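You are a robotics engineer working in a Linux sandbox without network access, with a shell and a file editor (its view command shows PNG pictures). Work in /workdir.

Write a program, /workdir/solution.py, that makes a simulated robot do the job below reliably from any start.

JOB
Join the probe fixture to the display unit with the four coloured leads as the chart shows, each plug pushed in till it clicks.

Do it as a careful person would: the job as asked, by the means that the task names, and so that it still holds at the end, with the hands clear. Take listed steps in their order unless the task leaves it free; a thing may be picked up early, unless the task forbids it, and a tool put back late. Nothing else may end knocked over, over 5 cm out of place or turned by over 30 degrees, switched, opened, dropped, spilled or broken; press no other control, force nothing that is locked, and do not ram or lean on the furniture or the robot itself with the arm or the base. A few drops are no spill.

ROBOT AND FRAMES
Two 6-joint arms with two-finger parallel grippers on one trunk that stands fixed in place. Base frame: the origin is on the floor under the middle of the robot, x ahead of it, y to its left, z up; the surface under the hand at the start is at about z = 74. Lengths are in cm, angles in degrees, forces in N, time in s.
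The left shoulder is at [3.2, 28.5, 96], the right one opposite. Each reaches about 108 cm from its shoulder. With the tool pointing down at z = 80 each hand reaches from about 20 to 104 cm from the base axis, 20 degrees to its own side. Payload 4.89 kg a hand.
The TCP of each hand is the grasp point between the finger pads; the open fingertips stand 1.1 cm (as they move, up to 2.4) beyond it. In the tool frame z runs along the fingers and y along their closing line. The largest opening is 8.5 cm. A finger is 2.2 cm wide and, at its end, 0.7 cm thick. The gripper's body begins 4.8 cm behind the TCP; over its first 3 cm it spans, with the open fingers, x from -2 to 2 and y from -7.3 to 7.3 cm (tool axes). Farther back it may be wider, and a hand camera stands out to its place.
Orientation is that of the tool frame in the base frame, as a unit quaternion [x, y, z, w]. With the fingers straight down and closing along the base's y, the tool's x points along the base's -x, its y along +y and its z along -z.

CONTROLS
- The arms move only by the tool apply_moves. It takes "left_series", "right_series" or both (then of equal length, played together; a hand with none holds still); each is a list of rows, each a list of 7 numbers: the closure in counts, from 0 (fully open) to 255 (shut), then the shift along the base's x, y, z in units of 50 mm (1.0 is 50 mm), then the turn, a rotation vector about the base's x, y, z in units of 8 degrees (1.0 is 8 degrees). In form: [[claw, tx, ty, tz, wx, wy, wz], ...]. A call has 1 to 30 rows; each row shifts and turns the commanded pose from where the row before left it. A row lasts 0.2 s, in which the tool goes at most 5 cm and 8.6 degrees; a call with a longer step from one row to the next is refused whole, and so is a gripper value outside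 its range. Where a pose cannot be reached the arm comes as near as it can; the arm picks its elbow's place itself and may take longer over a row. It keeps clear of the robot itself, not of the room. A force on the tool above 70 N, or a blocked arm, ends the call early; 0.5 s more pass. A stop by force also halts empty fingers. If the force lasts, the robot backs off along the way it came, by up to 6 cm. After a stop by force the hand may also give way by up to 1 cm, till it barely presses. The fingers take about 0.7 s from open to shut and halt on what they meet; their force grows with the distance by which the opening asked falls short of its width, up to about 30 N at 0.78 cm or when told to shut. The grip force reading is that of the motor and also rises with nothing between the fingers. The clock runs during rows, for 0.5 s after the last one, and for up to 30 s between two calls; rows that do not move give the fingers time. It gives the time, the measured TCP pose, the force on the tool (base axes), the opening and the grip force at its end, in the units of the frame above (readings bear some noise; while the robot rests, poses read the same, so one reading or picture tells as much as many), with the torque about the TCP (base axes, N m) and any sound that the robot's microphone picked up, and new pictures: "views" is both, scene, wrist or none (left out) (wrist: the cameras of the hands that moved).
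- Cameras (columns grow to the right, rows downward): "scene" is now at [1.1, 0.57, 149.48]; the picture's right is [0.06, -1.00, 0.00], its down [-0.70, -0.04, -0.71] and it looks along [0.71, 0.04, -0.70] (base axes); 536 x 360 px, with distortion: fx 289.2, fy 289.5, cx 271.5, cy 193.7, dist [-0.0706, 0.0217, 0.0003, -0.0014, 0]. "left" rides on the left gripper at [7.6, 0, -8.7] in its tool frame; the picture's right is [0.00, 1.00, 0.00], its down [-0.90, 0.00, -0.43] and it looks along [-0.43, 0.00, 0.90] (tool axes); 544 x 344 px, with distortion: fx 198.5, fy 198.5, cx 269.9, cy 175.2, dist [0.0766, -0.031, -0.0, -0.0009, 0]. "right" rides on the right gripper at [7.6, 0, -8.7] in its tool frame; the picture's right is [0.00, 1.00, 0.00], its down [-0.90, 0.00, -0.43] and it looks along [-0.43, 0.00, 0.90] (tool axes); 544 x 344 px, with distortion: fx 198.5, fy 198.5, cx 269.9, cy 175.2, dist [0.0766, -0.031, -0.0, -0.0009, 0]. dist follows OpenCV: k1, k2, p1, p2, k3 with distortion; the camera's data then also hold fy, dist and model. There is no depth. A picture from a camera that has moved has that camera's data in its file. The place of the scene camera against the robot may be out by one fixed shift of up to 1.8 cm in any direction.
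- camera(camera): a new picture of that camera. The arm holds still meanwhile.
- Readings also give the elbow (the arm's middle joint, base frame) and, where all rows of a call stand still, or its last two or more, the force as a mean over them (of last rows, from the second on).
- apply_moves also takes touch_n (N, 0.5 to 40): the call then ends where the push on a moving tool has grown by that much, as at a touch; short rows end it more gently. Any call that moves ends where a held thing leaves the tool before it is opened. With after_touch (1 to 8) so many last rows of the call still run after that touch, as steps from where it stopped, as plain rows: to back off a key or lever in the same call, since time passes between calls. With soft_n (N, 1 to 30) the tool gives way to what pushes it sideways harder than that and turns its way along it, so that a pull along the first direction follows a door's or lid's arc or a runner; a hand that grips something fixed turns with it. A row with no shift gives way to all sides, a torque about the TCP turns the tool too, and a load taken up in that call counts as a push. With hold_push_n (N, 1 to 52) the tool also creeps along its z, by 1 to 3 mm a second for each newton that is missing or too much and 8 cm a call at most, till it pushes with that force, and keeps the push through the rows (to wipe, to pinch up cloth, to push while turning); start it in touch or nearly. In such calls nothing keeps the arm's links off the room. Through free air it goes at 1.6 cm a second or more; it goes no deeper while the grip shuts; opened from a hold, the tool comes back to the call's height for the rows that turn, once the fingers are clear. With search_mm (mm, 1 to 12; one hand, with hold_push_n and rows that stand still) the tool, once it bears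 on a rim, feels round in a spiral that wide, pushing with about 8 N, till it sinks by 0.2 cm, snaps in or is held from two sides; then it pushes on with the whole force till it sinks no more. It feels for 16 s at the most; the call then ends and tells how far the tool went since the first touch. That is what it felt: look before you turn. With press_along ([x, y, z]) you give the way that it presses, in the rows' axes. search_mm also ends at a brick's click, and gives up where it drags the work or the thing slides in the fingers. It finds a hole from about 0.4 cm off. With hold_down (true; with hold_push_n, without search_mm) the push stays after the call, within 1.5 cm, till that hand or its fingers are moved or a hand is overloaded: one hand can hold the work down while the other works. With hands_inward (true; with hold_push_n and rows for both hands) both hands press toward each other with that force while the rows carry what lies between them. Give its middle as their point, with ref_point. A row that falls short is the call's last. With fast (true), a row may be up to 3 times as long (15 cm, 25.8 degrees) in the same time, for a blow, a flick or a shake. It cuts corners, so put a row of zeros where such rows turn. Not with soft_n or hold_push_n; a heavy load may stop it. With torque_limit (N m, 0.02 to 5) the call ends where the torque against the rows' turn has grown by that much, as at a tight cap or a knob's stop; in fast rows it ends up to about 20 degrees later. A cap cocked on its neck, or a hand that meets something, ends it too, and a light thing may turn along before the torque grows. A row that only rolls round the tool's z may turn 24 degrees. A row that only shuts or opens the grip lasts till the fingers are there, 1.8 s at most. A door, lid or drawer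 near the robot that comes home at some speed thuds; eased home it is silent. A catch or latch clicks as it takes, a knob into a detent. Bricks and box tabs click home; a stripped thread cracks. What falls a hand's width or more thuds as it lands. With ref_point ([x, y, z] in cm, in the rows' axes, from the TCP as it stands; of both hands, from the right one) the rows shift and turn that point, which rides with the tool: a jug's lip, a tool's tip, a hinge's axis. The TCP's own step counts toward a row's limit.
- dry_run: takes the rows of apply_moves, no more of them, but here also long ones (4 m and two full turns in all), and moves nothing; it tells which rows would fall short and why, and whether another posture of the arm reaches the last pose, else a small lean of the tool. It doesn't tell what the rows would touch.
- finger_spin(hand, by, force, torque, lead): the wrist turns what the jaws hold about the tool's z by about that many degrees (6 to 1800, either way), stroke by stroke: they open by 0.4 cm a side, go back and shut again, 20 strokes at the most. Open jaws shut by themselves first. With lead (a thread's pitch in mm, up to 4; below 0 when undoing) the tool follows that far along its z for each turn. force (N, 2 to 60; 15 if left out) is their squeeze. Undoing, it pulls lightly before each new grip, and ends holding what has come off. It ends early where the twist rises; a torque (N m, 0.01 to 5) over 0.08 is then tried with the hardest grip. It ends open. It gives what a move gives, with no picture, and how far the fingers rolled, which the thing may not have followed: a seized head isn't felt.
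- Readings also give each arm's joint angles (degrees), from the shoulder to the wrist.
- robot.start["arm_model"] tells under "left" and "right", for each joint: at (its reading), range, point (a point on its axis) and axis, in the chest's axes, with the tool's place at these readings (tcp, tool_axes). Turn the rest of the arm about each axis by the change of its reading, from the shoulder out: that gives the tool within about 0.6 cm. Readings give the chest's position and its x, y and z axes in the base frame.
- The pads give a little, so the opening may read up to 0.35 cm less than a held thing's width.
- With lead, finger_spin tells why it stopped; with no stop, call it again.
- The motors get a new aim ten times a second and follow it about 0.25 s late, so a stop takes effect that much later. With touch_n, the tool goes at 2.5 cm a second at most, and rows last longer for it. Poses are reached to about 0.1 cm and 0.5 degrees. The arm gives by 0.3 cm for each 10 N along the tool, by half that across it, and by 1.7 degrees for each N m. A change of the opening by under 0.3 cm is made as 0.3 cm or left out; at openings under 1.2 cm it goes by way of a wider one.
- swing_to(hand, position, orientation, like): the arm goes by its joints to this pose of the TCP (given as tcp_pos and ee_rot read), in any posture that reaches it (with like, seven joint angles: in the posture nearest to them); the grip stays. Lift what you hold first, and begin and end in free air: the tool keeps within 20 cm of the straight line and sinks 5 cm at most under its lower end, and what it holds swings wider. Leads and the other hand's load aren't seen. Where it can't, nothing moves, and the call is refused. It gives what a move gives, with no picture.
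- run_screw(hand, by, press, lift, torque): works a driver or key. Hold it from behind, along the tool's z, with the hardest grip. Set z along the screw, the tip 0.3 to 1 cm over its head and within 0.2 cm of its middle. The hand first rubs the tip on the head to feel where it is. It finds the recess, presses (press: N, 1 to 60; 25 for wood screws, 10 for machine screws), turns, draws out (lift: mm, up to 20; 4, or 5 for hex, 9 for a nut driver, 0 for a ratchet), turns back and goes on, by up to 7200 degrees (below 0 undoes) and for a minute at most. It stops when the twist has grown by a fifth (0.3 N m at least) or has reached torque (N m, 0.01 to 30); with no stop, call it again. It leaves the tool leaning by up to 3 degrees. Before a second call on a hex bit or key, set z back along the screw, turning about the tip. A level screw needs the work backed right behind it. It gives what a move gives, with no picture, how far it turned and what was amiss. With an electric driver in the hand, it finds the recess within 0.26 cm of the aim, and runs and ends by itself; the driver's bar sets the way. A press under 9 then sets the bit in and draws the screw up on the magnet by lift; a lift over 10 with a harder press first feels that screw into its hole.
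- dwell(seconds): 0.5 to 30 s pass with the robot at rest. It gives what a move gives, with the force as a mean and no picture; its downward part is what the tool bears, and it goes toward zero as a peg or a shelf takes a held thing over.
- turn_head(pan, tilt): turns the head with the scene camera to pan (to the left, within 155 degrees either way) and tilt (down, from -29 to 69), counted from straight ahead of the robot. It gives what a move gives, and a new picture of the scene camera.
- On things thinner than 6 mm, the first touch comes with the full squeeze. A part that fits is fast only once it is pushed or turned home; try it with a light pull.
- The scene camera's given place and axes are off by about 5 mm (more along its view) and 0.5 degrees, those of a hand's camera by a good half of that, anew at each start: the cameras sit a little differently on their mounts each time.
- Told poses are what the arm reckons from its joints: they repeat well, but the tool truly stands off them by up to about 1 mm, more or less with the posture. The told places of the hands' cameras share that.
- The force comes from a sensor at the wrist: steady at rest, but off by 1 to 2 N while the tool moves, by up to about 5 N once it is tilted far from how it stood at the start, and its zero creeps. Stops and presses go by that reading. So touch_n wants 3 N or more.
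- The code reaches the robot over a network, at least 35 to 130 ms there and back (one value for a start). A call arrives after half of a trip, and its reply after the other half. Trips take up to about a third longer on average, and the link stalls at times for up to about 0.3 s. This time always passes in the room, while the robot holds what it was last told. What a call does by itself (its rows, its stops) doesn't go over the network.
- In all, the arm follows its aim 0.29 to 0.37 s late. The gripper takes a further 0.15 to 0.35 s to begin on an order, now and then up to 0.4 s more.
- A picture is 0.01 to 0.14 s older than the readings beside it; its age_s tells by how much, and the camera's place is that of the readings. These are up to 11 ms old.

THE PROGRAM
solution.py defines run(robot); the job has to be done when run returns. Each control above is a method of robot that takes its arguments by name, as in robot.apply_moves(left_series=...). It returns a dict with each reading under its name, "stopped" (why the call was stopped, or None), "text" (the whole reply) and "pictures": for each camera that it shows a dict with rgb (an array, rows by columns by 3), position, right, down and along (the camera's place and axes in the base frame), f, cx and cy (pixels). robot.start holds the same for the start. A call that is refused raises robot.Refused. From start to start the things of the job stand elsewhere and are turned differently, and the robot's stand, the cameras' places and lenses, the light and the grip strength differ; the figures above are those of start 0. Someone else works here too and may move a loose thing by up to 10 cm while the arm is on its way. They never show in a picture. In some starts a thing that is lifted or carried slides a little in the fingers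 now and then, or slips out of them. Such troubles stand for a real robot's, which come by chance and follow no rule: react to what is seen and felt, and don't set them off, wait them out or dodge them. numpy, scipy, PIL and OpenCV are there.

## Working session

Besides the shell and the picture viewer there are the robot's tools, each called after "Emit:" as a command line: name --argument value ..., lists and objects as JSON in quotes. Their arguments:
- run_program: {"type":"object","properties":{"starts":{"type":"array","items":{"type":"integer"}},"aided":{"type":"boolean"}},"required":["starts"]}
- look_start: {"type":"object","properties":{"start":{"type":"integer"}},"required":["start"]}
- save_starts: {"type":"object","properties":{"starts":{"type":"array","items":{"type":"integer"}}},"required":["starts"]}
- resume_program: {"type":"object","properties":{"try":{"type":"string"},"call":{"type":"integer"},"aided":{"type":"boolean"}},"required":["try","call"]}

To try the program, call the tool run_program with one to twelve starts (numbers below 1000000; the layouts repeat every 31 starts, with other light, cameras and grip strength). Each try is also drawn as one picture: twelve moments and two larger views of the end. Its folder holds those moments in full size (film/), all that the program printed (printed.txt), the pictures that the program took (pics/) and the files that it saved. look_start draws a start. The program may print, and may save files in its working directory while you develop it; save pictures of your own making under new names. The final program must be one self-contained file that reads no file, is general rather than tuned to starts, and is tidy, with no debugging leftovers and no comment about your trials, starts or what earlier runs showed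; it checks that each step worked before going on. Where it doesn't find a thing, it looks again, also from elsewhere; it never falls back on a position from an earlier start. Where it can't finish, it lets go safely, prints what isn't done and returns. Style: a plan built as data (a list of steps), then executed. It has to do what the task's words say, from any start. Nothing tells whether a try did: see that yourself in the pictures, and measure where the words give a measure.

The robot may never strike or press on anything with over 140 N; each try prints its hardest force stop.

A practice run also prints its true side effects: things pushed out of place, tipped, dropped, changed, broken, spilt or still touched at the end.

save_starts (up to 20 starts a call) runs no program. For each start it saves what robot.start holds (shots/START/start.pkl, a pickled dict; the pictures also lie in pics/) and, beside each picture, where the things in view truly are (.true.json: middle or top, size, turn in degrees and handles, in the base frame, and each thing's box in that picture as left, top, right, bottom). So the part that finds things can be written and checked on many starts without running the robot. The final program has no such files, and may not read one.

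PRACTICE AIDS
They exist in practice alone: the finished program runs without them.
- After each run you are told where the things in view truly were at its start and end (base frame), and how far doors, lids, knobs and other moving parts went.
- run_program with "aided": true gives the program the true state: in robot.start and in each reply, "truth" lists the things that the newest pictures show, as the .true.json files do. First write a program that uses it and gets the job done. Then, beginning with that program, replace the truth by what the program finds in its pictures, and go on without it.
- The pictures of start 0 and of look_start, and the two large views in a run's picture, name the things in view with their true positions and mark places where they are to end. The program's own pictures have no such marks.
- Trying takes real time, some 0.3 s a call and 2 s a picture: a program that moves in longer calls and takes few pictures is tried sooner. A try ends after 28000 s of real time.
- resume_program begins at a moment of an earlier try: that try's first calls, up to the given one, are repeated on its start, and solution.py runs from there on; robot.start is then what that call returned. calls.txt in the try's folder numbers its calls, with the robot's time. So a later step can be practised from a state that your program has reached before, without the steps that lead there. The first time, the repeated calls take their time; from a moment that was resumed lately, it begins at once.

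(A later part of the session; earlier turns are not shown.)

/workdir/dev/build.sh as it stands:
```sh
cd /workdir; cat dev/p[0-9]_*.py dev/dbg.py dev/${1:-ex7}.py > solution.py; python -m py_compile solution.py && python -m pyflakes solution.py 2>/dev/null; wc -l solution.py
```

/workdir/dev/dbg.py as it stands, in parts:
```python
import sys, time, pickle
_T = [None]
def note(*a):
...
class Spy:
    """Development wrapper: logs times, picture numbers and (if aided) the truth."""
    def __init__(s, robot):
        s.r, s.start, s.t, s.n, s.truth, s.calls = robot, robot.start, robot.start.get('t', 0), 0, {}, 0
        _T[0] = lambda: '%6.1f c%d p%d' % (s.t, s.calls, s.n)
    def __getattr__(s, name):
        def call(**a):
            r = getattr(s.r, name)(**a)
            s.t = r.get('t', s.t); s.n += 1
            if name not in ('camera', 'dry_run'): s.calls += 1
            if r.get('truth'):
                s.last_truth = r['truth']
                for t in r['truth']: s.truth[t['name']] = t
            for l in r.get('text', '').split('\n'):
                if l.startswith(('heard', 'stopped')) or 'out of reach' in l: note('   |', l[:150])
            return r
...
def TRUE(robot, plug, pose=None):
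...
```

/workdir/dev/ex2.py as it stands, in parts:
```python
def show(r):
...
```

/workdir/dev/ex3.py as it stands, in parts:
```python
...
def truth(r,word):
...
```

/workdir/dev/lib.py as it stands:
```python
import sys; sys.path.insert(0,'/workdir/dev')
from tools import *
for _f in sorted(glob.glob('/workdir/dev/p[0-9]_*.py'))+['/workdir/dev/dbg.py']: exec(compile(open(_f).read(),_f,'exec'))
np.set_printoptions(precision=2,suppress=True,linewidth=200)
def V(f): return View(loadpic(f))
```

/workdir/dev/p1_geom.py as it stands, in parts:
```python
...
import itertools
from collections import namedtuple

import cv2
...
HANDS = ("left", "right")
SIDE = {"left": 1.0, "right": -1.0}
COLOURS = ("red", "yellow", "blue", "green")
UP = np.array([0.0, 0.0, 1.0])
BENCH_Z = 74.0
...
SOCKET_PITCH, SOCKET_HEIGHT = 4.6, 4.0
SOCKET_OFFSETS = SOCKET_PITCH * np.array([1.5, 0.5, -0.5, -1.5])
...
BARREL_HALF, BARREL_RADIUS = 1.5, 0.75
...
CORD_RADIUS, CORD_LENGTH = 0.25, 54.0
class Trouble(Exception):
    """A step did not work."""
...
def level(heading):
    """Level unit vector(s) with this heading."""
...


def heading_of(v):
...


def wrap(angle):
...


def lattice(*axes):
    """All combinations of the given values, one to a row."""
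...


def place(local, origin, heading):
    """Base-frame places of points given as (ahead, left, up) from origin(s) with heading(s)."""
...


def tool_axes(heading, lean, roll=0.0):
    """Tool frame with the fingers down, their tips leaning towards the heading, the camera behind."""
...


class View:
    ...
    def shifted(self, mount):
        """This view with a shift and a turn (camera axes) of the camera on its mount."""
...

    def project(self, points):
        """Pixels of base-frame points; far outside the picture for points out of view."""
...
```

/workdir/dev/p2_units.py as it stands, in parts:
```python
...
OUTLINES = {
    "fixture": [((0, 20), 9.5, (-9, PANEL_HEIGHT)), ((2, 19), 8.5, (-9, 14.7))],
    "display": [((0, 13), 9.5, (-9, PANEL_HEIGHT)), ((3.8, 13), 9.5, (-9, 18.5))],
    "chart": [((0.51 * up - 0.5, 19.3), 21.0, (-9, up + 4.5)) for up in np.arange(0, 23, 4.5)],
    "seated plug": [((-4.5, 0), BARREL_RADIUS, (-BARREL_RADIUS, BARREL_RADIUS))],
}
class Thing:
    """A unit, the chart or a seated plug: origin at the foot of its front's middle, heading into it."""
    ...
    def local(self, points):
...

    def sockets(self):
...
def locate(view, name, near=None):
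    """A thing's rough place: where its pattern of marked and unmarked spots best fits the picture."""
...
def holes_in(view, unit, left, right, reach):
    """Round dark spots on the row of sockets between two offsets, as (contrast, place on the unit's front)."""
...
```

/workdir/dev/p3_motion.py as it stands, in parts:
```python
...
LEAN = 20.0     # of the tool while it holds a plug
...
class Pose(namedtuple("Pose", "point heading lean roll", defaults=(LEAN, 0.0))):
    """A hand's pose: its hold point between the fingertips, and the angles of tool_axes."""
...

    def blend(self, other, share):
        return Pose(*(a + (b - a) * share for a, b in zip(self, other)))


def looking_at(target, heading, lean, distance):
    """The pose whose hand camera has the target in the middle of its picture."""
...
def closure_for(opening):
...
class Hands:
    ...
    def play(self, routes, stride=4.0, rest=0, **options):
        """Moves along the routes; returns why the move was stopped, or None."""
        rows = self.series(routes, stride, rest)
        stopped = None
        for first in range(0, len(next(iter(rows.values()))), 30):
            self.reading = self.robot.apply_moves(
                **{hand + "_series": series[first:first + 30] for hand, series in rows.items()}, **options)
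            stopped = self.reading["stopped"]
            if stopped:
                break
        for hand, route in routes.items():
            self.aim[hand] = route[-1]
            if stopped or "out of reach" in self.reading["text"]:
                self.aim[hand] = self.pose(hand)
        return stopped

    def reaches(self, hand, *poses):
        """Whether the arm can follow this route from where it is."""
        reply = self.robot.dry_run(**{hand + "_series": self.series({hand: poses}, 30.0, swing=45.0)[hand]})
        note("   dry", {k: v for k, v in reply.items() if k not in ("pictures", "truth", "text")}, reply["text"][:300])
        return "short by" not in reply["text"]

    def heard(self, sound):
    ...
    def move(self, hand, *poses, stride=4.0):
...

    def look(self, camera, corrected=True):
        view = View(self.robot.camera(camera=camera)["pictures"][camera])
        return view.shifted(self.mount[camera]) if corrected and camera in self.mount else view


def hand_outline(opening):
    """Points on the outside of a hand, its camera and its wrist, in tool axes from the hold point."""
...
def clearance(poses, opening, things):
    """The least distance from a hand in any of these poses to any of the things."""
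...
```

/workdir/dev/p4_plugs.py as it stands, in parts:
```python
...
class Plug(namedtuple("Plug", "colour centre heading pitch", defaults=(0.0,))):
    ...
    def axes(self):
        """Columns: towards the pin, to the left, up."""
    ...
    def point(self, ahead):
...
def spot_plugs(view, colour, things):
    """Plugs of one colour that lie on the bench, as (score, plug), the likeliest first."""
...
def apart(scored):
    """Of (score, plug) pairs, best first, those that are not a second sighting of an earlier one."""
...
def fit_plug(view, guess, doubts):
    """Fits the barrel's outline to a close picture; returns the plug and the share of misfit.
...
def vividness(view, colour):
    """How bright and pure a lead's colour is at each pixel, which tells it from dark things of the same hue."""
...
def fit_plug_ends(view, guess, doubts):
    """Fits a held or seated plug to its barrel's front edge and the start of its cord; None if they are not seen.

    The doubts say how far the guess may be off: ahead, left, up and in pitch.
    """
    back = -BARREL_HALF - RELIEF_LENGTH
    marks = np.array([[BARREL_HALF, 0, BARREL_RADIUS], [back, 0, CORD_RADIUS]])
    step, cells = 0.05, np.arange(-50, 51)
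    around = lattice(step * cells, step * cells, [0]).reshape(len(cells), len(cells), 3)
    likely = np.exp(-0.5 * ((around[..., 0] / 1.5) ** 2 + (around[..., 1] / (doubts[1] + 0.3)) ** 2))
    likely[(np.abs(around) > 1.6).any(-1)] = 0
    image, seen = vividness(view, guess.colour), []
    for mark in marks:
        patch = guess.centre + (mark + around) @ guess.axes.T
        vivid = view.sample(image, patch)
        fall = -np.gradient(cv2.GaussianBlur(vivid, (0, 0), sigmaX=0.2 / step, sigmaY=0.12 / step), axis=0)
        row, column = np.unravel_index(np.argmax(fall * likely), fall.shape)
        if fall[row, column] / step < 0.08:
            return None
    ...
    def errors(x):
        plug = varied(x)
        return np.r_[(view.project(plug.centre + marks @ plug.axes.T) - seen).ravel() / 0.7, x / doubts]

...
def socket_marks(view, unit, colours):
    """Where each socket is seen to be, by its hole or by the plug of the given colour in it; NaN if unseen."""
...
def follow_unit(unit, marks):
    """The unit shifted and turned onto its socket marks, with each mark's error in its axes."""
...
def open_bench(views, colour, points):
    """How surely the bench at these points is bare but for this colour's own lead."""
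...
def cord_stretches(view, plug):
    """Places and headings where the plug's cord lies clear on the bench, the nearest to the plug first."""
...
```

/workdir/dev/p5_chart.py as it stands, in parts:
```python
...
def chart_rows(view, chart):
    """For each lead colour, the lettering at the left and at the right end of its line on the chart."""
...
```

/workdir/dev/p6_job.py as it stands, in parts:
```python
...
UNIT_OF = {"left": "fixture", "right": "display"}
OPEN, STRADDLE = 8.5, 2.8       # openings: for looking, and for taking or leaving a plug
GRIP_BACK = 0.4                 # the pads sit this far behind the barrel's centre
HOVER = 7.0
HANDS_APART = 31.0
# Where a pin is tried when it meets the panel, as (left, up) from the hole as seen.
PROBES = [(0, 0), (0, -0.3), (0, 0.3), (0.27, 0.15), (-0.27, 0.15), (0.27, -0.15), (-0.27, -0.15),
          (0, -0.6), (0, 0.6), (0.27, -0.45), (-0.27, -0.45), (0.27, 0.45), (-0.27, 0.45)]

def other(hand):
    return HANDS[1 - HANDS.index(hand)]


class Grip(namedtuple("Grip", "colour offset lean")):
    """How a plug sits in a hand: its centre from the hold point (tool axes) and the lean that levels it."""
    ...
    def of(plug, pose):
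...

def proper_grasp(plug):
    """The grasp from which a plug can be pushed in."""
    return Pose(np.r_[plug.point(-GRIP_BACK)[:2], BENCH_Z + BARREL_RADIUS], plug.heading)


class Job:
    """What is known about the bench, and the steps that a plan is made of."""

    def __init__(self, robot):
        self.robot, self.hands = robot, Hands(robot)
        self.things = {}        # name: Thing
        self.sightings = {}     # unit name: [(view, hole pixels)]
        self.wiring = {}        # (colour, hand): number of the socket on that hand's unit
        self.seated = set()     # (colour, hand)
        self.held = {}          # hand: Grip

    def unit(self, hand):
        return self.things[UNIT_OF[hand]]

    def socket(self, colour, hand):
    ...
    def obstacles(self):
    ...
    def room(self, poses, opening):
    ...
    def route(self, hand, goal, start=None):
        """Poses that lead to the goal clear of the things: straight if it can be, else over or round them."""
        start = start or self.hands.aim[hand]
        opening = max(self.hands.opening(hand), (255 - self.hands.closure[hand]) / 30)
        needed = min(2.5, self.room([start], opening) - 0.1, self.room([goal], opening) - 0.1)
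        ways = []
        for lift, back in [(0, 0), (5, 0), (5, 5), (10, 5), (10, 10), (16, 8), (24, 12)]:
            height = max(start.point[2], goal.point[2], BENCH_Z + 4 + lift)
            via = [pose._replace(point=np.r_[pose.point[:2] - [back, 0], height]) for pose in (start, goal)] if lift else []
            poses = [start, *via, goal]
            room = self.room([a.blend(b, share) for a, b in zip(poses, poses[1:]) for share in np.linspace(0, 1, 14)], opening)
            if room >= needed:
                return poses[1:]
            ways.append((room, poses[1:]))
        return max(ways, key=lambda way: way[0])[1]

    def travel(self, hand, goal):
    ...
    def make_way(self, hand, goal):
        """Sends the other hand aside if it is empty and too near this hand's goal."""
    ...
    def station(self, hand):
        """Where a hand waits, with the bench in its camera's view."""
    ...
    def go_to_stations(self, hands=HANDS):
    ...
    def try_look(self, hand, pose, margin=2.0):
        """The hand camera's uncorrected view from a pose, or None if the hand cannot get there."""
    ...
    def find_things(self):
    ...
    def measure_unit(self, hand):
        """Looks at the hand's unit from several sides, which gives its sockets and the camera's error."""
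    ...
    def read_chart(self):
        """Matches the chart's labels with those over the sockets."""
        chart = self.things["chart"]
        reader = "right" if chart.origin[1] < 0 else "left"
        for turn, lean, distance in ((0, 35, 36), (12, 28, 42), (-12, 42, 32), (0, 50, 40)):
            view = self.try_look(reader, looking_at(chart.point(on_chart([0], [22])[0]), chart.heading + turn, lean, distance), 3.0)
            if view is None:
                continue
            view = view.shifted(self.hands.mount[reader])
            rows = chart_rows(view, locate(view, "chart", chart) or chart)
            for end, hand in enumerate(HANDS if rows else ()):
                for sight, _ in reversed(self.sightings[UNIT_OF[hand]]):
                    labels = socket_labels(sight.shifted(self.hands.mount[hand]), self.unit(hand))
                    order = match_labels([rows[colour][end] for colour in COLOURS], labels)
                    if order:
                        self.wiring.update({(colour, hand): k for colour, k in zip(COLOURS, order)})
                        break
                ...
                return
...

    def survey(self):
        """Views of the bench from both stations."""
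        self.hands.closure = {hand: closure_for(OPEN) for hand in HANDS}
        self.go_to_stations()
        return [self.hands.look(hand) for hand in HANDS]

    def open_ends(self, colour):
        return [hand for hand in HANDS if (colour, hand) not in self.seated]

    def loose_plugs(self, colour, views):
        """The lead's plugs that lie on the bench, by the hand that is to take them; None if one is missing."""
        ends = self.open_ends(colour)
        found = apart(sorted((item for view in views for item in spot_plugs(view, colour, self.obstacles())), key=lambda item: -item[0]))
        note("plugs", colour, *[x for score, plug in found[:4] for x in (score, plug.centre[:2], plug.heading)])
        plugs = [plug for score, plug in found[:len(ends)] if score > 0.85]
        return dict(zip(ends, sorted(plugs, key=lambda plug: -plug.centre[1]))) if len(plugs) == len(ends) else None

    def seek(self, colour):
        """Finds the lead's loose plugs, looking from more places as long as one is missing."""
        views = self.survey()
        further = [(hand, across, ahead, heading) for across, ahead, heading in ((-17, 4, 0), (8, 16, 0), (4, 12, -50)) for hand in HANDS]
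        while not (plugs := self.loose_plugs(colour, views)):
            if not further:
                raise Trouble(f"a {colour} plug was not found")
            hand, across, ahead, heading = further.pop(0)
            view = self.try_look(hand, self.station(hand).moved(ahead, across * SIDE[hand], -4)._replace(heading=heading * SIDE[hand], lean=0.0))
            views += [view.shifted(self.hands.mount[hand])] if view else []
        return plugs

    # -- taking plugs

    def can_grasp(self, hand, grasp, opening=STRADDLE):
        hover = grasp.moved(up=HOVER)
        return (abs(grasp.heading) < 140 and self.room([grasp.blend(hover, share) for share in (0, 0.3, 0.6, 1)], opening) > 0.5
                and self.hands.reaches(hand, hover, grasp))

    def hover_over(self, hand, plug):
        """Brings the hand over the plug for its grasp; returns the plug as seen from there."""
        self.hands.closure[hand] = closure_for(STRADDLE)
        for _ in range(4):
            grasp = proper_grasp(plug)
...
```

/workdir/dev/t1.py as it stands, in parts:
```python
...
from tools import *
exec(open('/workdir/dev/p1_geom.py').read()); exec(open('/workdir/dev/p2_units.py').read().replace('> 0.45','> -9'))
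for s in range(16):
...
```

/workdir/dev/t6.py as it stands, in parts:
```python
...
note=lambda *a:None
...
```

```bash
cd /workdir; python - <<'E'
def sub(f,a,b,n=1):
    s=open(f).read(); assert a in s,(f,a); open(f,'w').write(s.replace(a,b,n))
sub('dev/p4_plugs.py','(view.project(plug.centre + marks @ plug.axes.T) - seen).ravel() / 0.7','(view.project(plug.centre + marks @ plug.axes.T) - seen).ravel() / [0.7, 0.7, 2.0, 0.7]')
sub('dev/p3_motion.py','''        note("   dry", {k: v for k, v in reply.items() if k not in ("pictures", "truth", "text")}, reply["text"][:300])
        return "short by" not in reply["text"]''','''        if "fall short" in reply["text"]: note("   dry", reply["text"][:300])
        return "fall short" not in reply["text"]''')
sub('dev/p3_motion.py','''            if stopped:
                raise Trouble("a move''','''            if stopped and "left the tool" not in stopped:
                raise Trouble("a move''')
sub('dev/p3_motion.py','''    def blend(self''','''    def withdrawn(self, distance):
        return self._replace(point=self.point - distance * self.axes[:, 2])

    def at_height(self, z):
        return self._replace(point=np.r_[self.point[:2], z])

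    def blend(self''')
sub('dev/p3_motion.py','''    def look(self''','''    def relax(self, hand):
        """Takes back whatever push the hand still exerts."""
        if np.linalg.norm(self.pose(hand).point - self.aim[hand].point) > 0.2:
            self.play({hand: [self.aim[hand]._replace(point=self.pose(hand).point)]}, stride=0.5)

    def look(self''')
s=open('dev/p6_job.py').read()
s=s.replace("via = [pose._replace(point=np.r_[pose.point[:2] - [back, 0], height]) for pose in (start, goal)] if lift else []","via = [pose._replace(point=np.r_[pose.point[:2] - [back, 0], height]) for pose in (start, goal) if lift]")
s=s.replace('''            rows = chart_rows(view, locate(view, "chart", chart) or chart)
''','''            self.things["chart"] = locate(view, "chart", chart) or chart
            rows = chart_rows(view, self.things["chart"])
''')
s=s.replace('''        self.held = {}          # hand: Grip
''','''        self.held = {}          # hand: Grip
        self.misses = Counter()  # (colour, hand): grasps that failed
        self.views = []         # of the bench, as last surveyed
''')
a=s.index('    def survey(self)')
s=s[:a]+'''    def survey(self):
        """Takes views of the bench from both stations."""
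        self.hands.closure = {hand: closure_for(OPEN) for hand in HANDS}
        self.go_to_stations()
        self.views = [self.hands.look(hand) for hand in HANDS]

    def open_ends(self, colour):
        return [hand for hand in HANDS if (colour, hand) not in self.seated]

    def loose_plugs(self, colour):
        """The lead's plugs that were seen on the bench, the leftmost first."""
        found = [item for view in self.views for item in spot_plugs(view, colour, self.obstacles())]
        found = apart(sorted(found, key=lambda item: -item[0]))
        note("plugs", colour, *[x for score, plug in found[:4] for x in (score, plug.centre[:2], plug.heading)])
        return sorted((plug for score, plug in found[:len(self.open_ends(colour))] if score > 0.85), key=lambda plug: -plug.centre[1])

    def lead_order(self):
        """The colours, first those with a plug where the finished leads will come to hang."""
        self.survey()
        middle = np.mean([self.unit(hand).point([-5, 0, 0]) for hand in HANDS], 0)
        return sorted(COLOURS, key=lambda colour: min([np.linalg.norm(plug.centre - middle) for plug in self.loose_plugs(colour)], default=np.inf))

    def seek(self, colour):
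        """The lead's loose plugs by the hand that is to take them; looks from more places while one is missing."""
        self.survey()
        further = [(hand, *offset) for offset in ((6, -17, 0), (16, 8, 0), (12, 4, -50)) for hand in HANDS]
        while len(plugs := self.loose_plugs(colour)) < len(self.open_ends(colour)):
            if not further:
                raise Trouble(f"a {colour} plug was not found")
            hand, ahead, outward, heading = further.pop(0)
            pose = self.station(hand).moved(ahead, outward * SIDE[hand], -5)._replace(heading=heading * SIDE[hand], lean=0.0)
            if view := self.try_look(hand, pose):
                self.views.append(view.shifted(self.hands.mount[hand]))
        return dict(zip(self.open_ends(colour), plugs))

    def unit_viewpoint(self, hand):
        """A pose from which the hand's camera sees all sockets of its unit, with or without a plug in the fingers."""
        unit = self.unit(hand)
        poses = [Pose(unit.point([-5.5 - back, 0, SOCKET_HEIGHT + 8 + back]), unit.heading) for back in range(5)]
        return max(poses, key=lambda pose: min(self.room([pose], STRADDLE), 2.0))

    def check_unit(self, hand):
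        """Sees from the unit's viewpoint whether it has shifted; returns how far each plug in it stands out."""
        colours = {self.wiring[end]: end[0] for end in self.seated if end[1] == hand}
        view = self.hands.look(hand)
        for _ in range(3):
            unit = self.unit(hand)
            marks = socket_marks(view, unit, [colours.get(k) for k in range(len(SOCKET_OFFSETS))])
            moved, errors = follow_unit(unit, marks)
            shift = np.linalg.norm(moved.sockets() - unit.sockets(), axis=1).max()
            note("unit", hand, "shift", shift, unit.local(marks)[:, 0], unit.local(marks)[:, 1] - SOCKET_OFFSETS, errors[:, 0])
            if np.sum(np.abs(errors).max(1) < 0.4) < 2:
                raise Trouble(f"the {unit.name} is not where it was")
            if shift < 0.35:
                break
            self.things[unit.name] = moved
        return {colour: -errors[k, 0] for k, colour in colours.items()}

    # -- taking plugs and laying them down

    def can_grasp(self, hand, grasp, opening=STRADDLE):
        above = grasp.withdrawn(2.5).at_height(BENCH_Z + HOVER)
        way = [grasp, grasp.withdrawn(2.5), grasp.withdrawn(2.5).blend(above, 0.5), above]
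        return abs(grasp.heading) < 140 and self.room(way, opening) > 0.4 and self.hands.reaches(hand, above, grasp)

    def grasp_for(self, hand, plug):
        """The proper grasp where there is room for it, else the least awkward one; None if there is none."""
        tilts = [(0, LEAN, 0), (180, 10, 0), (0, 0, 0), (180, 0, 0)]
        tilts += [(flip, 0, side * roll) for roll in (8, 15, 22) for flip in (0, 180) for side in (1, -1)]
        for flip, lean, roll in tilts:
            grasp = Pose(plug.point(-GRIP_BACK if lean == LEAN else 0), wrap(plug.heading + flip), lean, roll)
            lowest = (grasp.point + hand_outline(2 * BARREL_RADIUS + 0.3) @ grasp.axes.T)[:, 2].min()
            grasp = grasp.at_height(BENCH_Z + BARREL_RADIUS) if lean == LEAN else grasp.withdrawn(max(BENCH_Z - lowest, -0.15))
            if self.can_grasp(hand, grasp, NARROW if roll else STRADDLE):
                return grasp
        return None

    def hover(self, hand, grasp, opening):
        self.hands.closure[hand] = closure_for(opening)
        self.travel(hand, grasp.withdrawn(2.5 if grasp.roll else 0).at_height(BENCH_Z + HOVER))

    def approach(self, hand, plug, opening):
        """Brings the hand over the plug, following it if it has been moved; returns the plug and its grasp."""
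        for _ in range(4):
            grasp = self.grasp_for(hand, plug)
            if grasp is None:
                return plug, None
            self.hover(hand, grasp, NARROW if grasp.roll else opening)
            earlier, plug = plug, self.look_at_plug(hand, plug)
            if np.linalg.norm(plug.centre - earlier.centre) < 1.5 and abs(wrap(plug.heading - earlier.heading)) < 15:
                return plug, self.grasp_for(hand, plug)
        raise Trouble(f"the {plug.colour} plug does not stay in place")

    def look_at_plug(self, hand, plug):
        view = self.hands.look(hand)
        found = [(score - 0.03 * np.linalg.norm(seen.centre - plug.centre), seen)
                 for score, seen in spot_plugs(view, plug.colour, self.obstacles())]
        score, seen = max(found, key=lambda item: item[0], default=(0, None))
        if score < 0.7:
            raise Trouble(f"the {plug.colour} plug is not where it was seen")
        fitted, misfit = fit_plug(view, seen, (0.5, 0.5, 0.03, 8, 1))
        note("hover", hand, score, seen.centre, seen.heading, "fit", fitted.centre, fitted.heading, misfit, "true", TRUE(self.robot, fitted))
        return (fitted if misfit < 0.3 else seen)._replace(pitch=0.0)

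    def pinch(self, hand, grasp, opening):
        """Lowers the fingers gently to the grasp, or till they touch, and shuts them."""
        self.hands.closure[hand] = closure_for(opening)
        above = grasp.withdrawn(2.5) if grasp.roll else grasp.moved(up=2.5)
        self.hands.move(hand, *self.route(hand, above.at_height(BENCH_Z + HOVER)), above, stride=2.5)
        stopped = self.hands.play({hand: [grasp]}, stride=0.3, touch_n=8 if grasp.roll else 4.5)
        self.hands.grip(hand, 0)
        note("pinch", hand, bool(stopped), grasp, self.hands.pose(hand).point - grasp.point, self.hands.opening(hand), self.hands.force(hand))

    def holds_plug(self, hand):
        return abs(self.hands.opening(hand) - 2 * BARREL_RADIUS + 0.08) < 0.22

    def take(self, hand, plug):
        """Takes a plug ready for plugging in and returns True, or else moves it to where that will be easier."""
        misses = self.misses[plug.colour, hand]
        opening = NARROW if misses % 3 == 1 else STRADDLE
        plug, grasp = (plug, None) if misses % 3 == 2 else self.approach(hand, plug, opening)
        proper = grasp is not None and grasp.lean == LEAN
        if not proper:
            self.let_go()
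        if grasp is None:
            self.misses[plug.colour, hand] += 1
            self.tow(hand, plug)
            return False
        self.pinch(hand, grasp, NARROW if grasp.roll else opening)
        if not self.holds_plug(hand):
            self.misses[plug.colour, hand] += 1
            self.release(hand)
            raise Trouble(f"the {plug.colour} plug was not caught")
        pose = self.hands.pose(hand)
        self.held[hand] = Grip.of(plug._replace(heading=pose.heading), pose)
        if not proper:
            self.lay_down(hand, wrap(plug.heading - pose.heading))
        return proper

    def tow(self, hand, plug):
        """Draws a plug out of an awkward place by its cord."""
        self.hands.closure[hand] = closure_for(OPEN)
        poses = [looking_at(plug.centre - [back, 0, 0], 0.0, -12.0, 24 + back) for back in (4, 8, 12, 16)]
        view = next(filter(None, (self.try_look(hand, pose) for pose in poses)), None)
        stretches = cord_stretches(view.shifted(self.hands.mount[hand]), plug) if view else []
        grasps = (Pose(np.r_[point[:2], BENCH_Z + 0.4], heading, 0.0) for point, heading in stretches[:600:3])
        grasp = next((grasp for grasp in grasps if self.can_grasp(hand, grasp)), None)
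        if grasp is None:
            raise Trouble(f"the {plug.colour} plug cannot be got at")
        self.hover(hand, grasp, STRADDLE)
        self.pinch(hand, grasp, STRADDLE)
        away = level(heading_of(grasp.point - plug.centre)) + level(180.0) * (self.room([grasp], STRADDLE) < 10)
        goal = grasp._replace(point=grasp.point + 7 * level(heading_of(away)))
        self.hands.play({hand: [grasp.moved(up=1.5), goal.moved(up=1.5), goal.moved(up=0.8)]}, stride=1.0, touch_n=6)
        self.release(hand)

    def free_spot(self, hand, twist):
        """The nearest pose that puts the held plug on open bench; twist is the plug's heading less the hand's."""
        grip, pose = self.held[hand], self.hands.aim[hand]
        heading = np.clip(wrap(pose.heading + twist), -100, 100)
        if abs(heading - twist) > 130 and abs(wrap(heading - twist)) > 130:
            heading = np.sign(heading) * 60
        steps = np.arange(-18, 18.1)
        spots = np.r_[pose.point[:2], BENCH_Z + BARREL_RADIUS] + lattice(steps, steps, [0])
        footprint = lattice(np.arange(-3, 3.1, 0.6), np.arange(-2.7, 2.8, 0.3), [-0.5])
        score = open_bench(self.views, grip.colour, place(footprint, spots, np.full(len(spots), heading))).mean(1)
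        score += 0.3 * open_bench(self.views, grip.colour, spots[:, None] + lattice([-6, 6], [-6, 6], [0])).mean(1)
        score -= 0.008 * np.linalg.norm(spots - pose.point, axis=1)
        if (grip.colour, other(hand)) in self.seated:
            score -= np.linalg.norm(spots - self.socket(grip.colour, other(hand)), axis=1) > CORD_LENGTH - 12
        spots = spots[np.argsort(-score)]
        spot = next((spot for spot in spots if self.room([Pose(spot, heading)], STRADDLE) > 2.0), spots[0])
        return grip.pose(spot + 0.1 * UP, wrap(heading - twist))

    def lay_down(self, hand, twist=0.0):
        """Sets the held plug down on open bench and lets go."""
        if self.hands.opening(hand) > 0.3:
            self.hands.relax(hand)
            pose, spot = self.hands.aim[hand], self.free_spot(hand, twist)
            note("lay down", hand, spot)
            self.make_way(hand, spot)
            lifted = pose.at_height(max(pose.point[2] + 1, BENCH_Z + 5))
            self.hands.play({hand: [lifted, *self.route(hand, spot.at_height(lifted.point[2]), lifted)]}, stride=2.0, touch_n=10)
            self.hands.play({hand: [self.hands.aim[hand].at_height(spot.point[2])]}, stride=0.4, touch_n=4.5)
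        self.release(hand)

    def release(self, hand):
        """Opens the fingers a little and draws them up."""
        self.hands.relax(hand)
        self.hands.grip(hand, STRADDLE)
        self.held.pop(hand, None)
        pose = self.hands.aim[hand].withdrawn(3)
        self.hands.move(hand, pose, pose.moved(up=4), stride=2.0)

    def let_go(self):
        for hand in list(self.held):
            if self.hands.aim[hand].point[2] < BENCH_Z + 2:
                self.release(hand)
            else:
                self.lay_down(hand)

    # -- plugging in

    def home(self, hand, hole=None):
        """The hand's pose with its plug right in, rolled about the plug where a neighbour is in the way."""
        grip, unit = self.held[hand], self.unit(hand)
        centre = (self.socket(grip.colour, hand) if hole is None else hole) - BARREL_HALF * level(unit.heading)
        others = [thing for thing in self.obstacles() if thing is not unit]
        poses = [grip.pose(centre, unit.heading, roll) for roll in (0, 8, -8, 16, -16, 24, -24, 32, -32)]
        return max(poses, key=lambda pose: min(0.8, clearance([pose.moved(-back) for back in (0, 2, 4)], STRADDLE, others)))

    def carry(self, plan):
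        """Moves held plugs along the routes that plan() gives, stopping if a cord snags.

        A hand that has lost its plug goes back to its station, and the other goes on.
        """
        while True:
            if lost := [hand for hand in self.held if self.hands.opening(hand) < 0.8]:
                note("LOST", lost)
                for hand in lost:
                    self.release(hand)
                self.go_to_stations(lost)
            routes = plan()
            stopped = routes and self.hands.play(routes, stride=2.0, touch_n=10)
            if all(self.hands.opening(hand) >= 0.8 for hand in self.held):
                if stopped:
                    raise Trouble("a cord snagged")
                return

    def carry_to(self, hand, *goals):
        """Takes one held plug through these poses; returns whether it is still held."""
        self.make_way(hand, goals[-1])
        self.carry(lambda: {hand: [*self.route(hand, goals[0]), *goals[1:]]} if hand in self.held else {})
        return hand in self.held

    def routes_to_units(self):
        """For the held plugs: up from the bench and before their units, the right hand waiting aside."""
        goals, routes = {hand: self.unit_viewpoint(hand) for hand in self.held}, {}
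        if len(goals) == 2:
            leftmost = min(goals["left"].point[1], self.home("left").moved(-6).point[1])
            goals["right"] = goals["right"].moved(-4, min(0, leftmost - HANDS_APART - goals["right"].point[1]), -4)
            while self.room([goals["right"]], STRADDLE) < 5:
                goals["right"] = goals["right"].moved(-1)
        for hand, goal in goals.items():
            self.make_way(hand, goal)
            pose = self.hands.aim[hand]
            lifted = pose.moved(-2).at_height(BENCH_Z + 7) if pose.point[2] < BENCH_Z + 6 else pose
            routes[hand] = [lifted, *self.route(hand, goal, lifted)]
        return routes

    def line_up(self, hand):
        """Sees how the plug sits in the fingers and where its hole is; returns the pose with the plug home."""
        view, pose, unit = self.hands.look(hand), self.hands.pose(hand), self.unit(hand)
        colour = self.held[hand].colour
        plug = fit_plug_ends(view, self.held[hand].plug(pose), (0.25, 0.1, 0.13, 8))
        if plug is None or abs(pose.lean - plug.pitch - LEAN) > 18:
            note("grip bad", plug, TRUE(self.robot, self.held[hand].plug(pose), pose))
            raise Trouble(f"the {colour} plug has slid in the fingers")
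        self.held[hand] = Grip.of(plug, pose)
        note("grip", hand, tool_axes(0, pose.lean) @ self.held[hand].offset, plug.pitch, "true", TRUE(self.robot, plug, pose))
        offset = SOCKET_OFFSETS[self.wiring[colour, hand]]
        holes = [hole for _, hole in holes_in(view, unit, offset, offset, 0.5) if np.linalg.norm(hole - self.socket(colour, hand)) < 0.6]
        note("hole", *[unit.local(hole) - [0, offset, SOCKET_HEIGHT] for hole in holes])
        return self.home(hand, holes[0] if holes else None)

    @contextmanager
    def unit_steadied(self, hand):
        """The display unit is light, so the other hand holds it down while a plug is pushed into it."""
        helper, unit, press = other(hand), self.unit(hand), None
        if unit.name == "display" and helper not in self.held:
            top = unit.point([8, 5 * SIDE[helper], OUTLINES["display"][-1][2][1] + 1.2])
            poses = [Pose(top, unit.heading - turn * SIDE[helper], lean) for turn, lean in ((65, 45), (50, 45), (35, 50))]
            press = next((pose for pose in poses if self.hands.reaches(helper, *self.route(helper, pose.moved(up=4)), pose)), None)
        if press is None:
            yield
            return
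        try:
            self.hands.closure[helper] = closure_for(0)
            self.hands.move(helper, *self.route(helper, press.moved(up=4)), press, stride=3.0)
            self.hands.play({helper: [press]}, rest=9, hold_push_n=22, press_along=[0, 0, -1], hold_down=True)
            note("steady", self.hands.pose(helper), self.hands.force(helper))
            yield
        finally:
            note("steady end", self.hands.pose(helper), self.hands.force(helper))
            self.hands.aim[helper] = self.hands.pose(helper)
            self.hands.move(helper, press.moved(up=4), *self.route(helper, self.station(helper), press.moved(up=4)))

    def push_home(self, hand, home):
        """Pushes in stages, harder as long as the pin goes on in; returns whether the plug clicked."""
        for depth, force, needed in ((-0.45, 9, -1.0), (1.2, 23, -0.65), (2.0, 33, np.inf)):
            self.hands.play({hand: [home.moved(depth)]}, stride=0.15, touch_n=force)
            reached = (self.hands.pose(hand).point - home.point) @ level(home.heading)
            note("push", hand, force, reached, self.hands.force(hand), self.hands.opening(hand))
            if self.hands.heard("snap"):
                return True
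            if reached < needed or not self.holds_plug(hand):
                return False

    def insert(self, hand):
        """Brings the held plug to its socket, feels the pin in and pushes till it clicks."""
        colour = self.held[hand].colour
        if not self.carry_to(hand, self.unit_viewpoint(hand)):
            return
        self.check_unit(hand)
        before = self.home(hand).moved(-3.7)
        if not self.carry_to(hand, before.moved(-1.5, 0, 4), before):
            return
        with self.unit_steadied(hand):
            for probes in PROBES:
                home = self.line_up(hand)
                for left, up in probes:
                    aim = home.moved(0, left, up)
                    note("probe", hand, colour, left, up)
                    self.hands.move(hand, aim.moved(-2.0), stride=1.0)
                    if self.push_home(hand, aim):
                        self.seated.add((colour, hand))
                        self.release(hand)
                        break
                    self.hands.move(hand, aim.moved(-2.0), stride=0.5)
                    if not self.holds_plug(hand):
                        raise Trouble(f"the {colour} plug was lost at its socket")
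                if hand not in self.held:
                    break
                self.hands.move(hand, before, stride=1.0)
            else:
                raise Trouble(f"the {colour} plug did not go into its socket")
        self.go_to_stations([hand])

    def join(self, colour):
        """Plugs in the loose ends of a lead, holding both at once where it can so that neither swings about."""
        for _ in range(4):
            if not self.open_ends(colour):
                return
            for hand, plug in self.seek(colour).items():
                crowded = self.held and self.hands.aim[other(hand)].point[1] - plug.centre[1] < HANDS_APART
                if crowded or not self.take(hand, plug):
                    break
            self.carry(self.routes_to_units)
            for hand in HANDS:
                if hand in self.held:
                    self.insert(hand)
        if self.open_ends(colour):
            raise Trouble(f"the {colour} lead is not plugged in")

    def check_plugs(self):
        for hand in HANDS:
            self.hands.closure[hand] = closure_for(OPEN)
            self.travel(hand, self.unit_viewpoint(hand))
            note("final", hand, self.check_unit(hand))
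            self.go_to_stations([hand])
'''
s=s.replace('''OPEN, STRADDLE = 8.5, 2.8       # openings: for looking, and for taking or leaving a plug''','''OPEN, STRADDLE, NARROW = 8.5, 2.8, 2.2      # openings: for looking, round a plug, and in tight places''')
a=s.index('PROBES = ['); b=s.index('def other')
s=s[:a]+'''PROBES = [[(0, 0), (0, -0.28), (0, 0.28)],
          [(0, 0), (0.27, 0.15), (-0.27, 0.15), (0.27, -0.15), (-0.27, -0.15), (0, -0.55), (0, 0.55)]]


'''+s[b:]
a=s.index('def proper_grasp'); b=s.index('class Job')
s=s[:a]+s[b:]
s=s.replace("HOVER = 7.0","HOVER = 7.75")
open('dev/p6_job.py','w').write(s)
sub('dev/p1_geom.py','from collections import namedtuple\n','from collections import Counter, namedtuple\nfrom contextlib import contextmanager\n')
sub('dev/dbg.py','''        def call(**a):
''','''        def call(**a):
            if s.t > LIMIT: raise TimeoutError
''')
sub('dev/dbg.py','_T = [None]','_T = [None]; LIMIT = 620')
sub('dev/dbg.py',"note('   |', l[:150])","note('   |', 'touch' if 'as much as was asked' in l else l[:200])")
sub('dev/dbg.py',"            if name not in ('camera', 'dry_run'): s.calls += 1\n","            if name == 'dry_run': s.n -= 1\n")
sub('dev/dbg.py',"'%6.1f c%d p%d' % (s.t, s.calls, s.n)","'%5.1f #%d' % (s.t, s.n)")
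E
cat > dev/ex7.py <<'E'

def run(robot):
    robot=Spy(robot); job=Job(robot)
    try:
        job.find_things(); job.measure_unit('left'); job.measure_unit('right'); job.read_chart()
        for n,key,d in (('fixture','probe fixture',10),('display','display unit',6.5),('chart','wiring chart',9.65)):
            t=robot.truth.get(key); u=job.things[n]
            if t:
                hd=wrap(2*(t['yaw']+90))/2; o=np.array([*t['centre'][:2],74])-d*level(hd)
                note('TRUE',n,o,hd,'err',Thing(n,o,hd).local(u.origin),u.heading-hd)
        pickle.dump(dict(things={n:(u.origin,u.heading) for n,u in job.things.items()},mount=job.hands.mount,truth=robot.truth),open('state.pkl','wb'))
        todo=job.lead_order(); note('order',todo); bad=0
        while todo and bad<3:
            c=todo.pop(0)
            try: job.join(c)
            except Trouble as e:
                note('TROUBLE',e); print('TROUBLE',e); job.let_go(); todo.append(c); bad+=1
        job.check_plugs()
    except Trouble as e: print('TROUBLE',e)
    except TimeoutError: print('TIME')
    print(len(job.seated),'seated')
E
head -12 runs/010_start3/calls.txt | cut -c1-150; sh dev/build.sh; cd dev; python t6.py | tail -4
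```

```text
1 2.5 s apply_moves
2 2.6 s camera
3 3.5 s dry_run
4 6.6 s apply_moves
5 6.7 s camera
6 6.9 s dry_run
7 8.2 s apply_moves
8 8.3 s camera
9 8.6 s dry_run
10 10.5 s apply_moves
11 10.6 s camera
12 10.8 s dry_run
1342 solution.py
   ends green [ 0.04  0.04  0.01 -4.04] 1.31
37 [-0.02  0.04 -0.    1.49  0.07] [0.12 0.04 0.14 5.36 0.14]
[-0.03  0.2   0.07  0.1   0.03  0.17  0.03  0.08  0.04 -0.02 -0.07  0.09 -0.05 -0.04 -0.01 -0.03 -0.03  0.08  0.01  0.08  0.14  0.08 -0.01  0.02  0.07  0.03 -0.01  0.03  0.08  0.45  0.47  0.52 -0.01
  0.03  0.05 -0.02 -0.03]
```

```bash
cd /workdir; sed -i "/if name == 'dry_run': s.n -= 1/d" dev/dbg.py; python - <<'E'
def sub(f,a,b,n=1):
    s=open(f).read(); assert a in s,(f,a); open(f,'w').write(s.replace(a,b,n))
sub('dev/p4_plugs.py','np.arange(-50, 51)','np.arange(-62, 63)')
sub('dev/p4_plugs.py','(np.abs(around) > 1.6).any(-1)','(np.abs(around) > 2.4).any(-1)')
sub('dev/p4_plugs.py','(around[..., 0] / 1.5) ** 2','(around[..., 0] / 2.0) ** 2')
E
cd dev; python t6.py | tail -11; cat > t7.py <<'E'
from lib import *
note=lambda *a:None
f,l=pickle.load(open('/workdir/v/inhand.pkl','rb'))[29]
v=V(f); im=vividness(v,'blue')[::-1,::-1][80:200,235:315]
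print(np.round(im[20:90:2,36:48:2]*100).astype(int).T)
E
python t7.py
```

```text
   ends blue [  0.38   0.04   0.16 -16.22] 4.15
   ends blue [  0.32   0.03   0.13 -15.87] 3.43
   ends blue [  0.3    0.04   0.13 -16.24] 3.51
   ends green [0.06 0.06 0.03 0.74] 0.67
   ends green [ 0.06  0.01  0.02 -0.22] 0.18
   ends green [-0.01  0.05 -0.01 -8.06] 1.59
   ends green [ 0.    0.04 -0.01 -4.89] 1.18
   ends green [ 0.04  0.04  0.01 -4.04] 1.31
37 [0.01 0.03 0.01 0.13 0.02] [0.2  0.04 0.11 0.95 0.08]
[-0.03  0.2   0.07  0.1   0.03  0.17  0.03  0.08  0.04 -0.02 -0.07  0.09 -0.05 -0.04 -0.01 -0.03 -0.03  0.08  0.01  0.08  0.14  0.08 -0.01  0.02  0.07  0.03 -0.01  0.03  0.08 -0.16 -0.18 -0.1  -0.01
  0.03  0.05 -0.02 -0.03]
[[ 4  4  6 14 33 34 27 24 18 14 11  8  4  3  2  2  6 15 21 23 23 24 30 36 40 40 36 34 29 19  7  0  0  0  0]
 [ 3  4  6 18 37 34 28 25 17 12 10  6  3  2  2  3 13 25 30 32 35 37 39 40 38 36 33 29 19  9  2  0  0  0  0]
 [ 3  4  5 18 37 34 28 25 16 11 10  5  3  2  2  4 15 25 27 29 32 34 35 34 33 30 25 17  8  2  0  0  0  0  0]
 [ 4  4  6 14 32 33 27 24 16 10  9  6  3  2  2  3 11 19 22 24 26 26 26 25 22 16 11  5  2  0  0  0  0  0  0]
 [ 4  5  6  9 23 29 25 23 17  9  9  7  3  3  2  2  5 10 14 17 16 13 12 10  7  4  1  0  0  0  0  0  0  0  0]
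 [ 4  5  6  7 12 21 22 21 18 10  8  8  6  4  3  4  4  7  9  9  6  3  3  1  0  0  0  0  0  0  0  0  0  0  0]]
```

```bash
cd /workdir; sh dev/build.sh; cat > dev/show.sh <<'E'
# usage: show.sh run_dir [from] [to]
awk -v a=${2:-0} -v b=${3:-99999} '$1>=a && $1<=b' /workdir/runs/$1/log.txt | grep -v "  unit \[\| look \|   fit\|locate\|labels\|wiring\|   ends\|touch$" | sed 's/  */ /g; s/\[ /[/g; s/Pose//g' | cut -c1-${W:-135}
E
```

```text
1341 solution.py
```

Emit:
run_program --starts '[3,14]' --aided true

```text
start 3: the program ran to its end; ended at 547 s after 304 calls; force stops 0; side effects: none; picture: runs/011_start3/film.png
truly, at the start (base frame, cm): red lead middle [77.1, 18.3, 74.3]; red plug middle [77.2, 47.8, 74.7], turned 0.0 degrees; red plug middle [77.0, -11.3, 74.7], turned 0.0 degrees; yellow lead middle [63.8, 23.8, 74.3]; yellow plug middle [64.2, 53.2, 74.7], turned 0.0 degrees; yellow plug middle [66.0, -4.7, 74.8], turned -149.0 degrees; blue lead middle [74.8, 4.9, 74.3]; blue plug middle [73.8, 34.4, 74.7], turned -177.0 degrees; blue plug middle [76.5, -24.6, 74.7], turned 3.0 degrees; green lead middle [62.8, 1.8, 74.4]; green plug middle [61.8, 30.5, 74.7], turned -18.0 degrees; green plug middle [66.4, -27.4, 74.7], turned -174.0 degrees
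truly, at the end (base frame, cm): red lead middle [65.9, 8.5, 75.8]; red plug middle [77.8, 24.6, 78.0], turned -66.0 degrees; red plug middle [80.6, -0.3, 78.0], turned -90.0 degrees; yellow lead middle [65.2, 9.2, 76.1]; yellow plug middle [79.6, 20.4, 78.0], turned -50.0 degrees; yellow plug middle [80.6, 4.3, 78.0], turned -91.0 degrees; blue lead middle [67.0, 5.1, 75.9]; blue plug middle [81.4, 16.2, 78.0], turned 112.0 degrees; blue plug middle [80.6, -9.5, 78.0], turned 91.0 degrees; green lead middle [66.9, 2.5, 75.7]; green plug middle [83.2, 11.9, 78.0], turned -67.0 degrees; green plug middle [80.6, -4.9, 78.0], turned -90.0 degrees; display unit middle [88.6, -2.5, 83.2], turned -90.0 degrees
TROUBLE a cord snagged
8 seated

start 14: the program ran to its end; ended at 414 s after 232 calls; force stops 0; side effects: none; picture: runs/011_start14/film.png
truly, at the start (base frame, cm): red lead middle [73.6, 15.9, 74.3]; red plug middle [78.7, 44.8, 74.7], turned -16.0 degrees; red plug middle [71.5, -13.6, 74.7], turned 177.0 degrees; yellow lead middle [65.0, 6.6, 74.3]; yellow plug middle [62.7, 36.1, 74.7], turned 5.0 degrees; yellow plug middle [67.6, -22.8, 74.7], turned 5.0 degrees; blue lead middle [81.7, 15.7, 74.3]; blue plug middle [81.8, 45.2, 74.7], turned -180.0 degrees; blue plug middle [82.3, -13.9, 74.7], turned 0.0 degrees; green lead middle [71.5, 25.7, 74.3]; green plug middle [76.0, 54.9, 74.7], turned 171.0 degrees; green plug middle [67.2, -3.6, 74.7], turned -6.0 degrees
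truly, at the end (base frame, cm): red lead middle [71.4, 14.3, 75.6]; red plug middle [84.3, 31.9, 78.0], turned -44.0 degrees; red plug middle [85.6, 4.7, 78.0], turned -102.0 degrees; yellow lead middle [70.7, 17.1, 75.8]; yellow plug middle [85.9, 27.6, 78.0], turned 95.0 degrees; yellow plug middle [85.5, 9.4, 77.9], turned -135.0 degrees; blue lead middle [72.5, 10.4, 75.6]; blue plug middle [87.5, 23.3, 78.0], turned 109.0 degrees; blue plug middle [85.7, -4.5, 78.0], turned 92.0 degrees; green lead middle [72.4, 10.4, 75.8]; green plug middle [89.2, 19.0, 78.0], turned -65.0 degrees; green plug middle [85.6, 0.1, 78.0], turned 92.0 degrees; display unit middle [93.6, 2.5, 83.2], turned -90.0 degrees
8 seated
```

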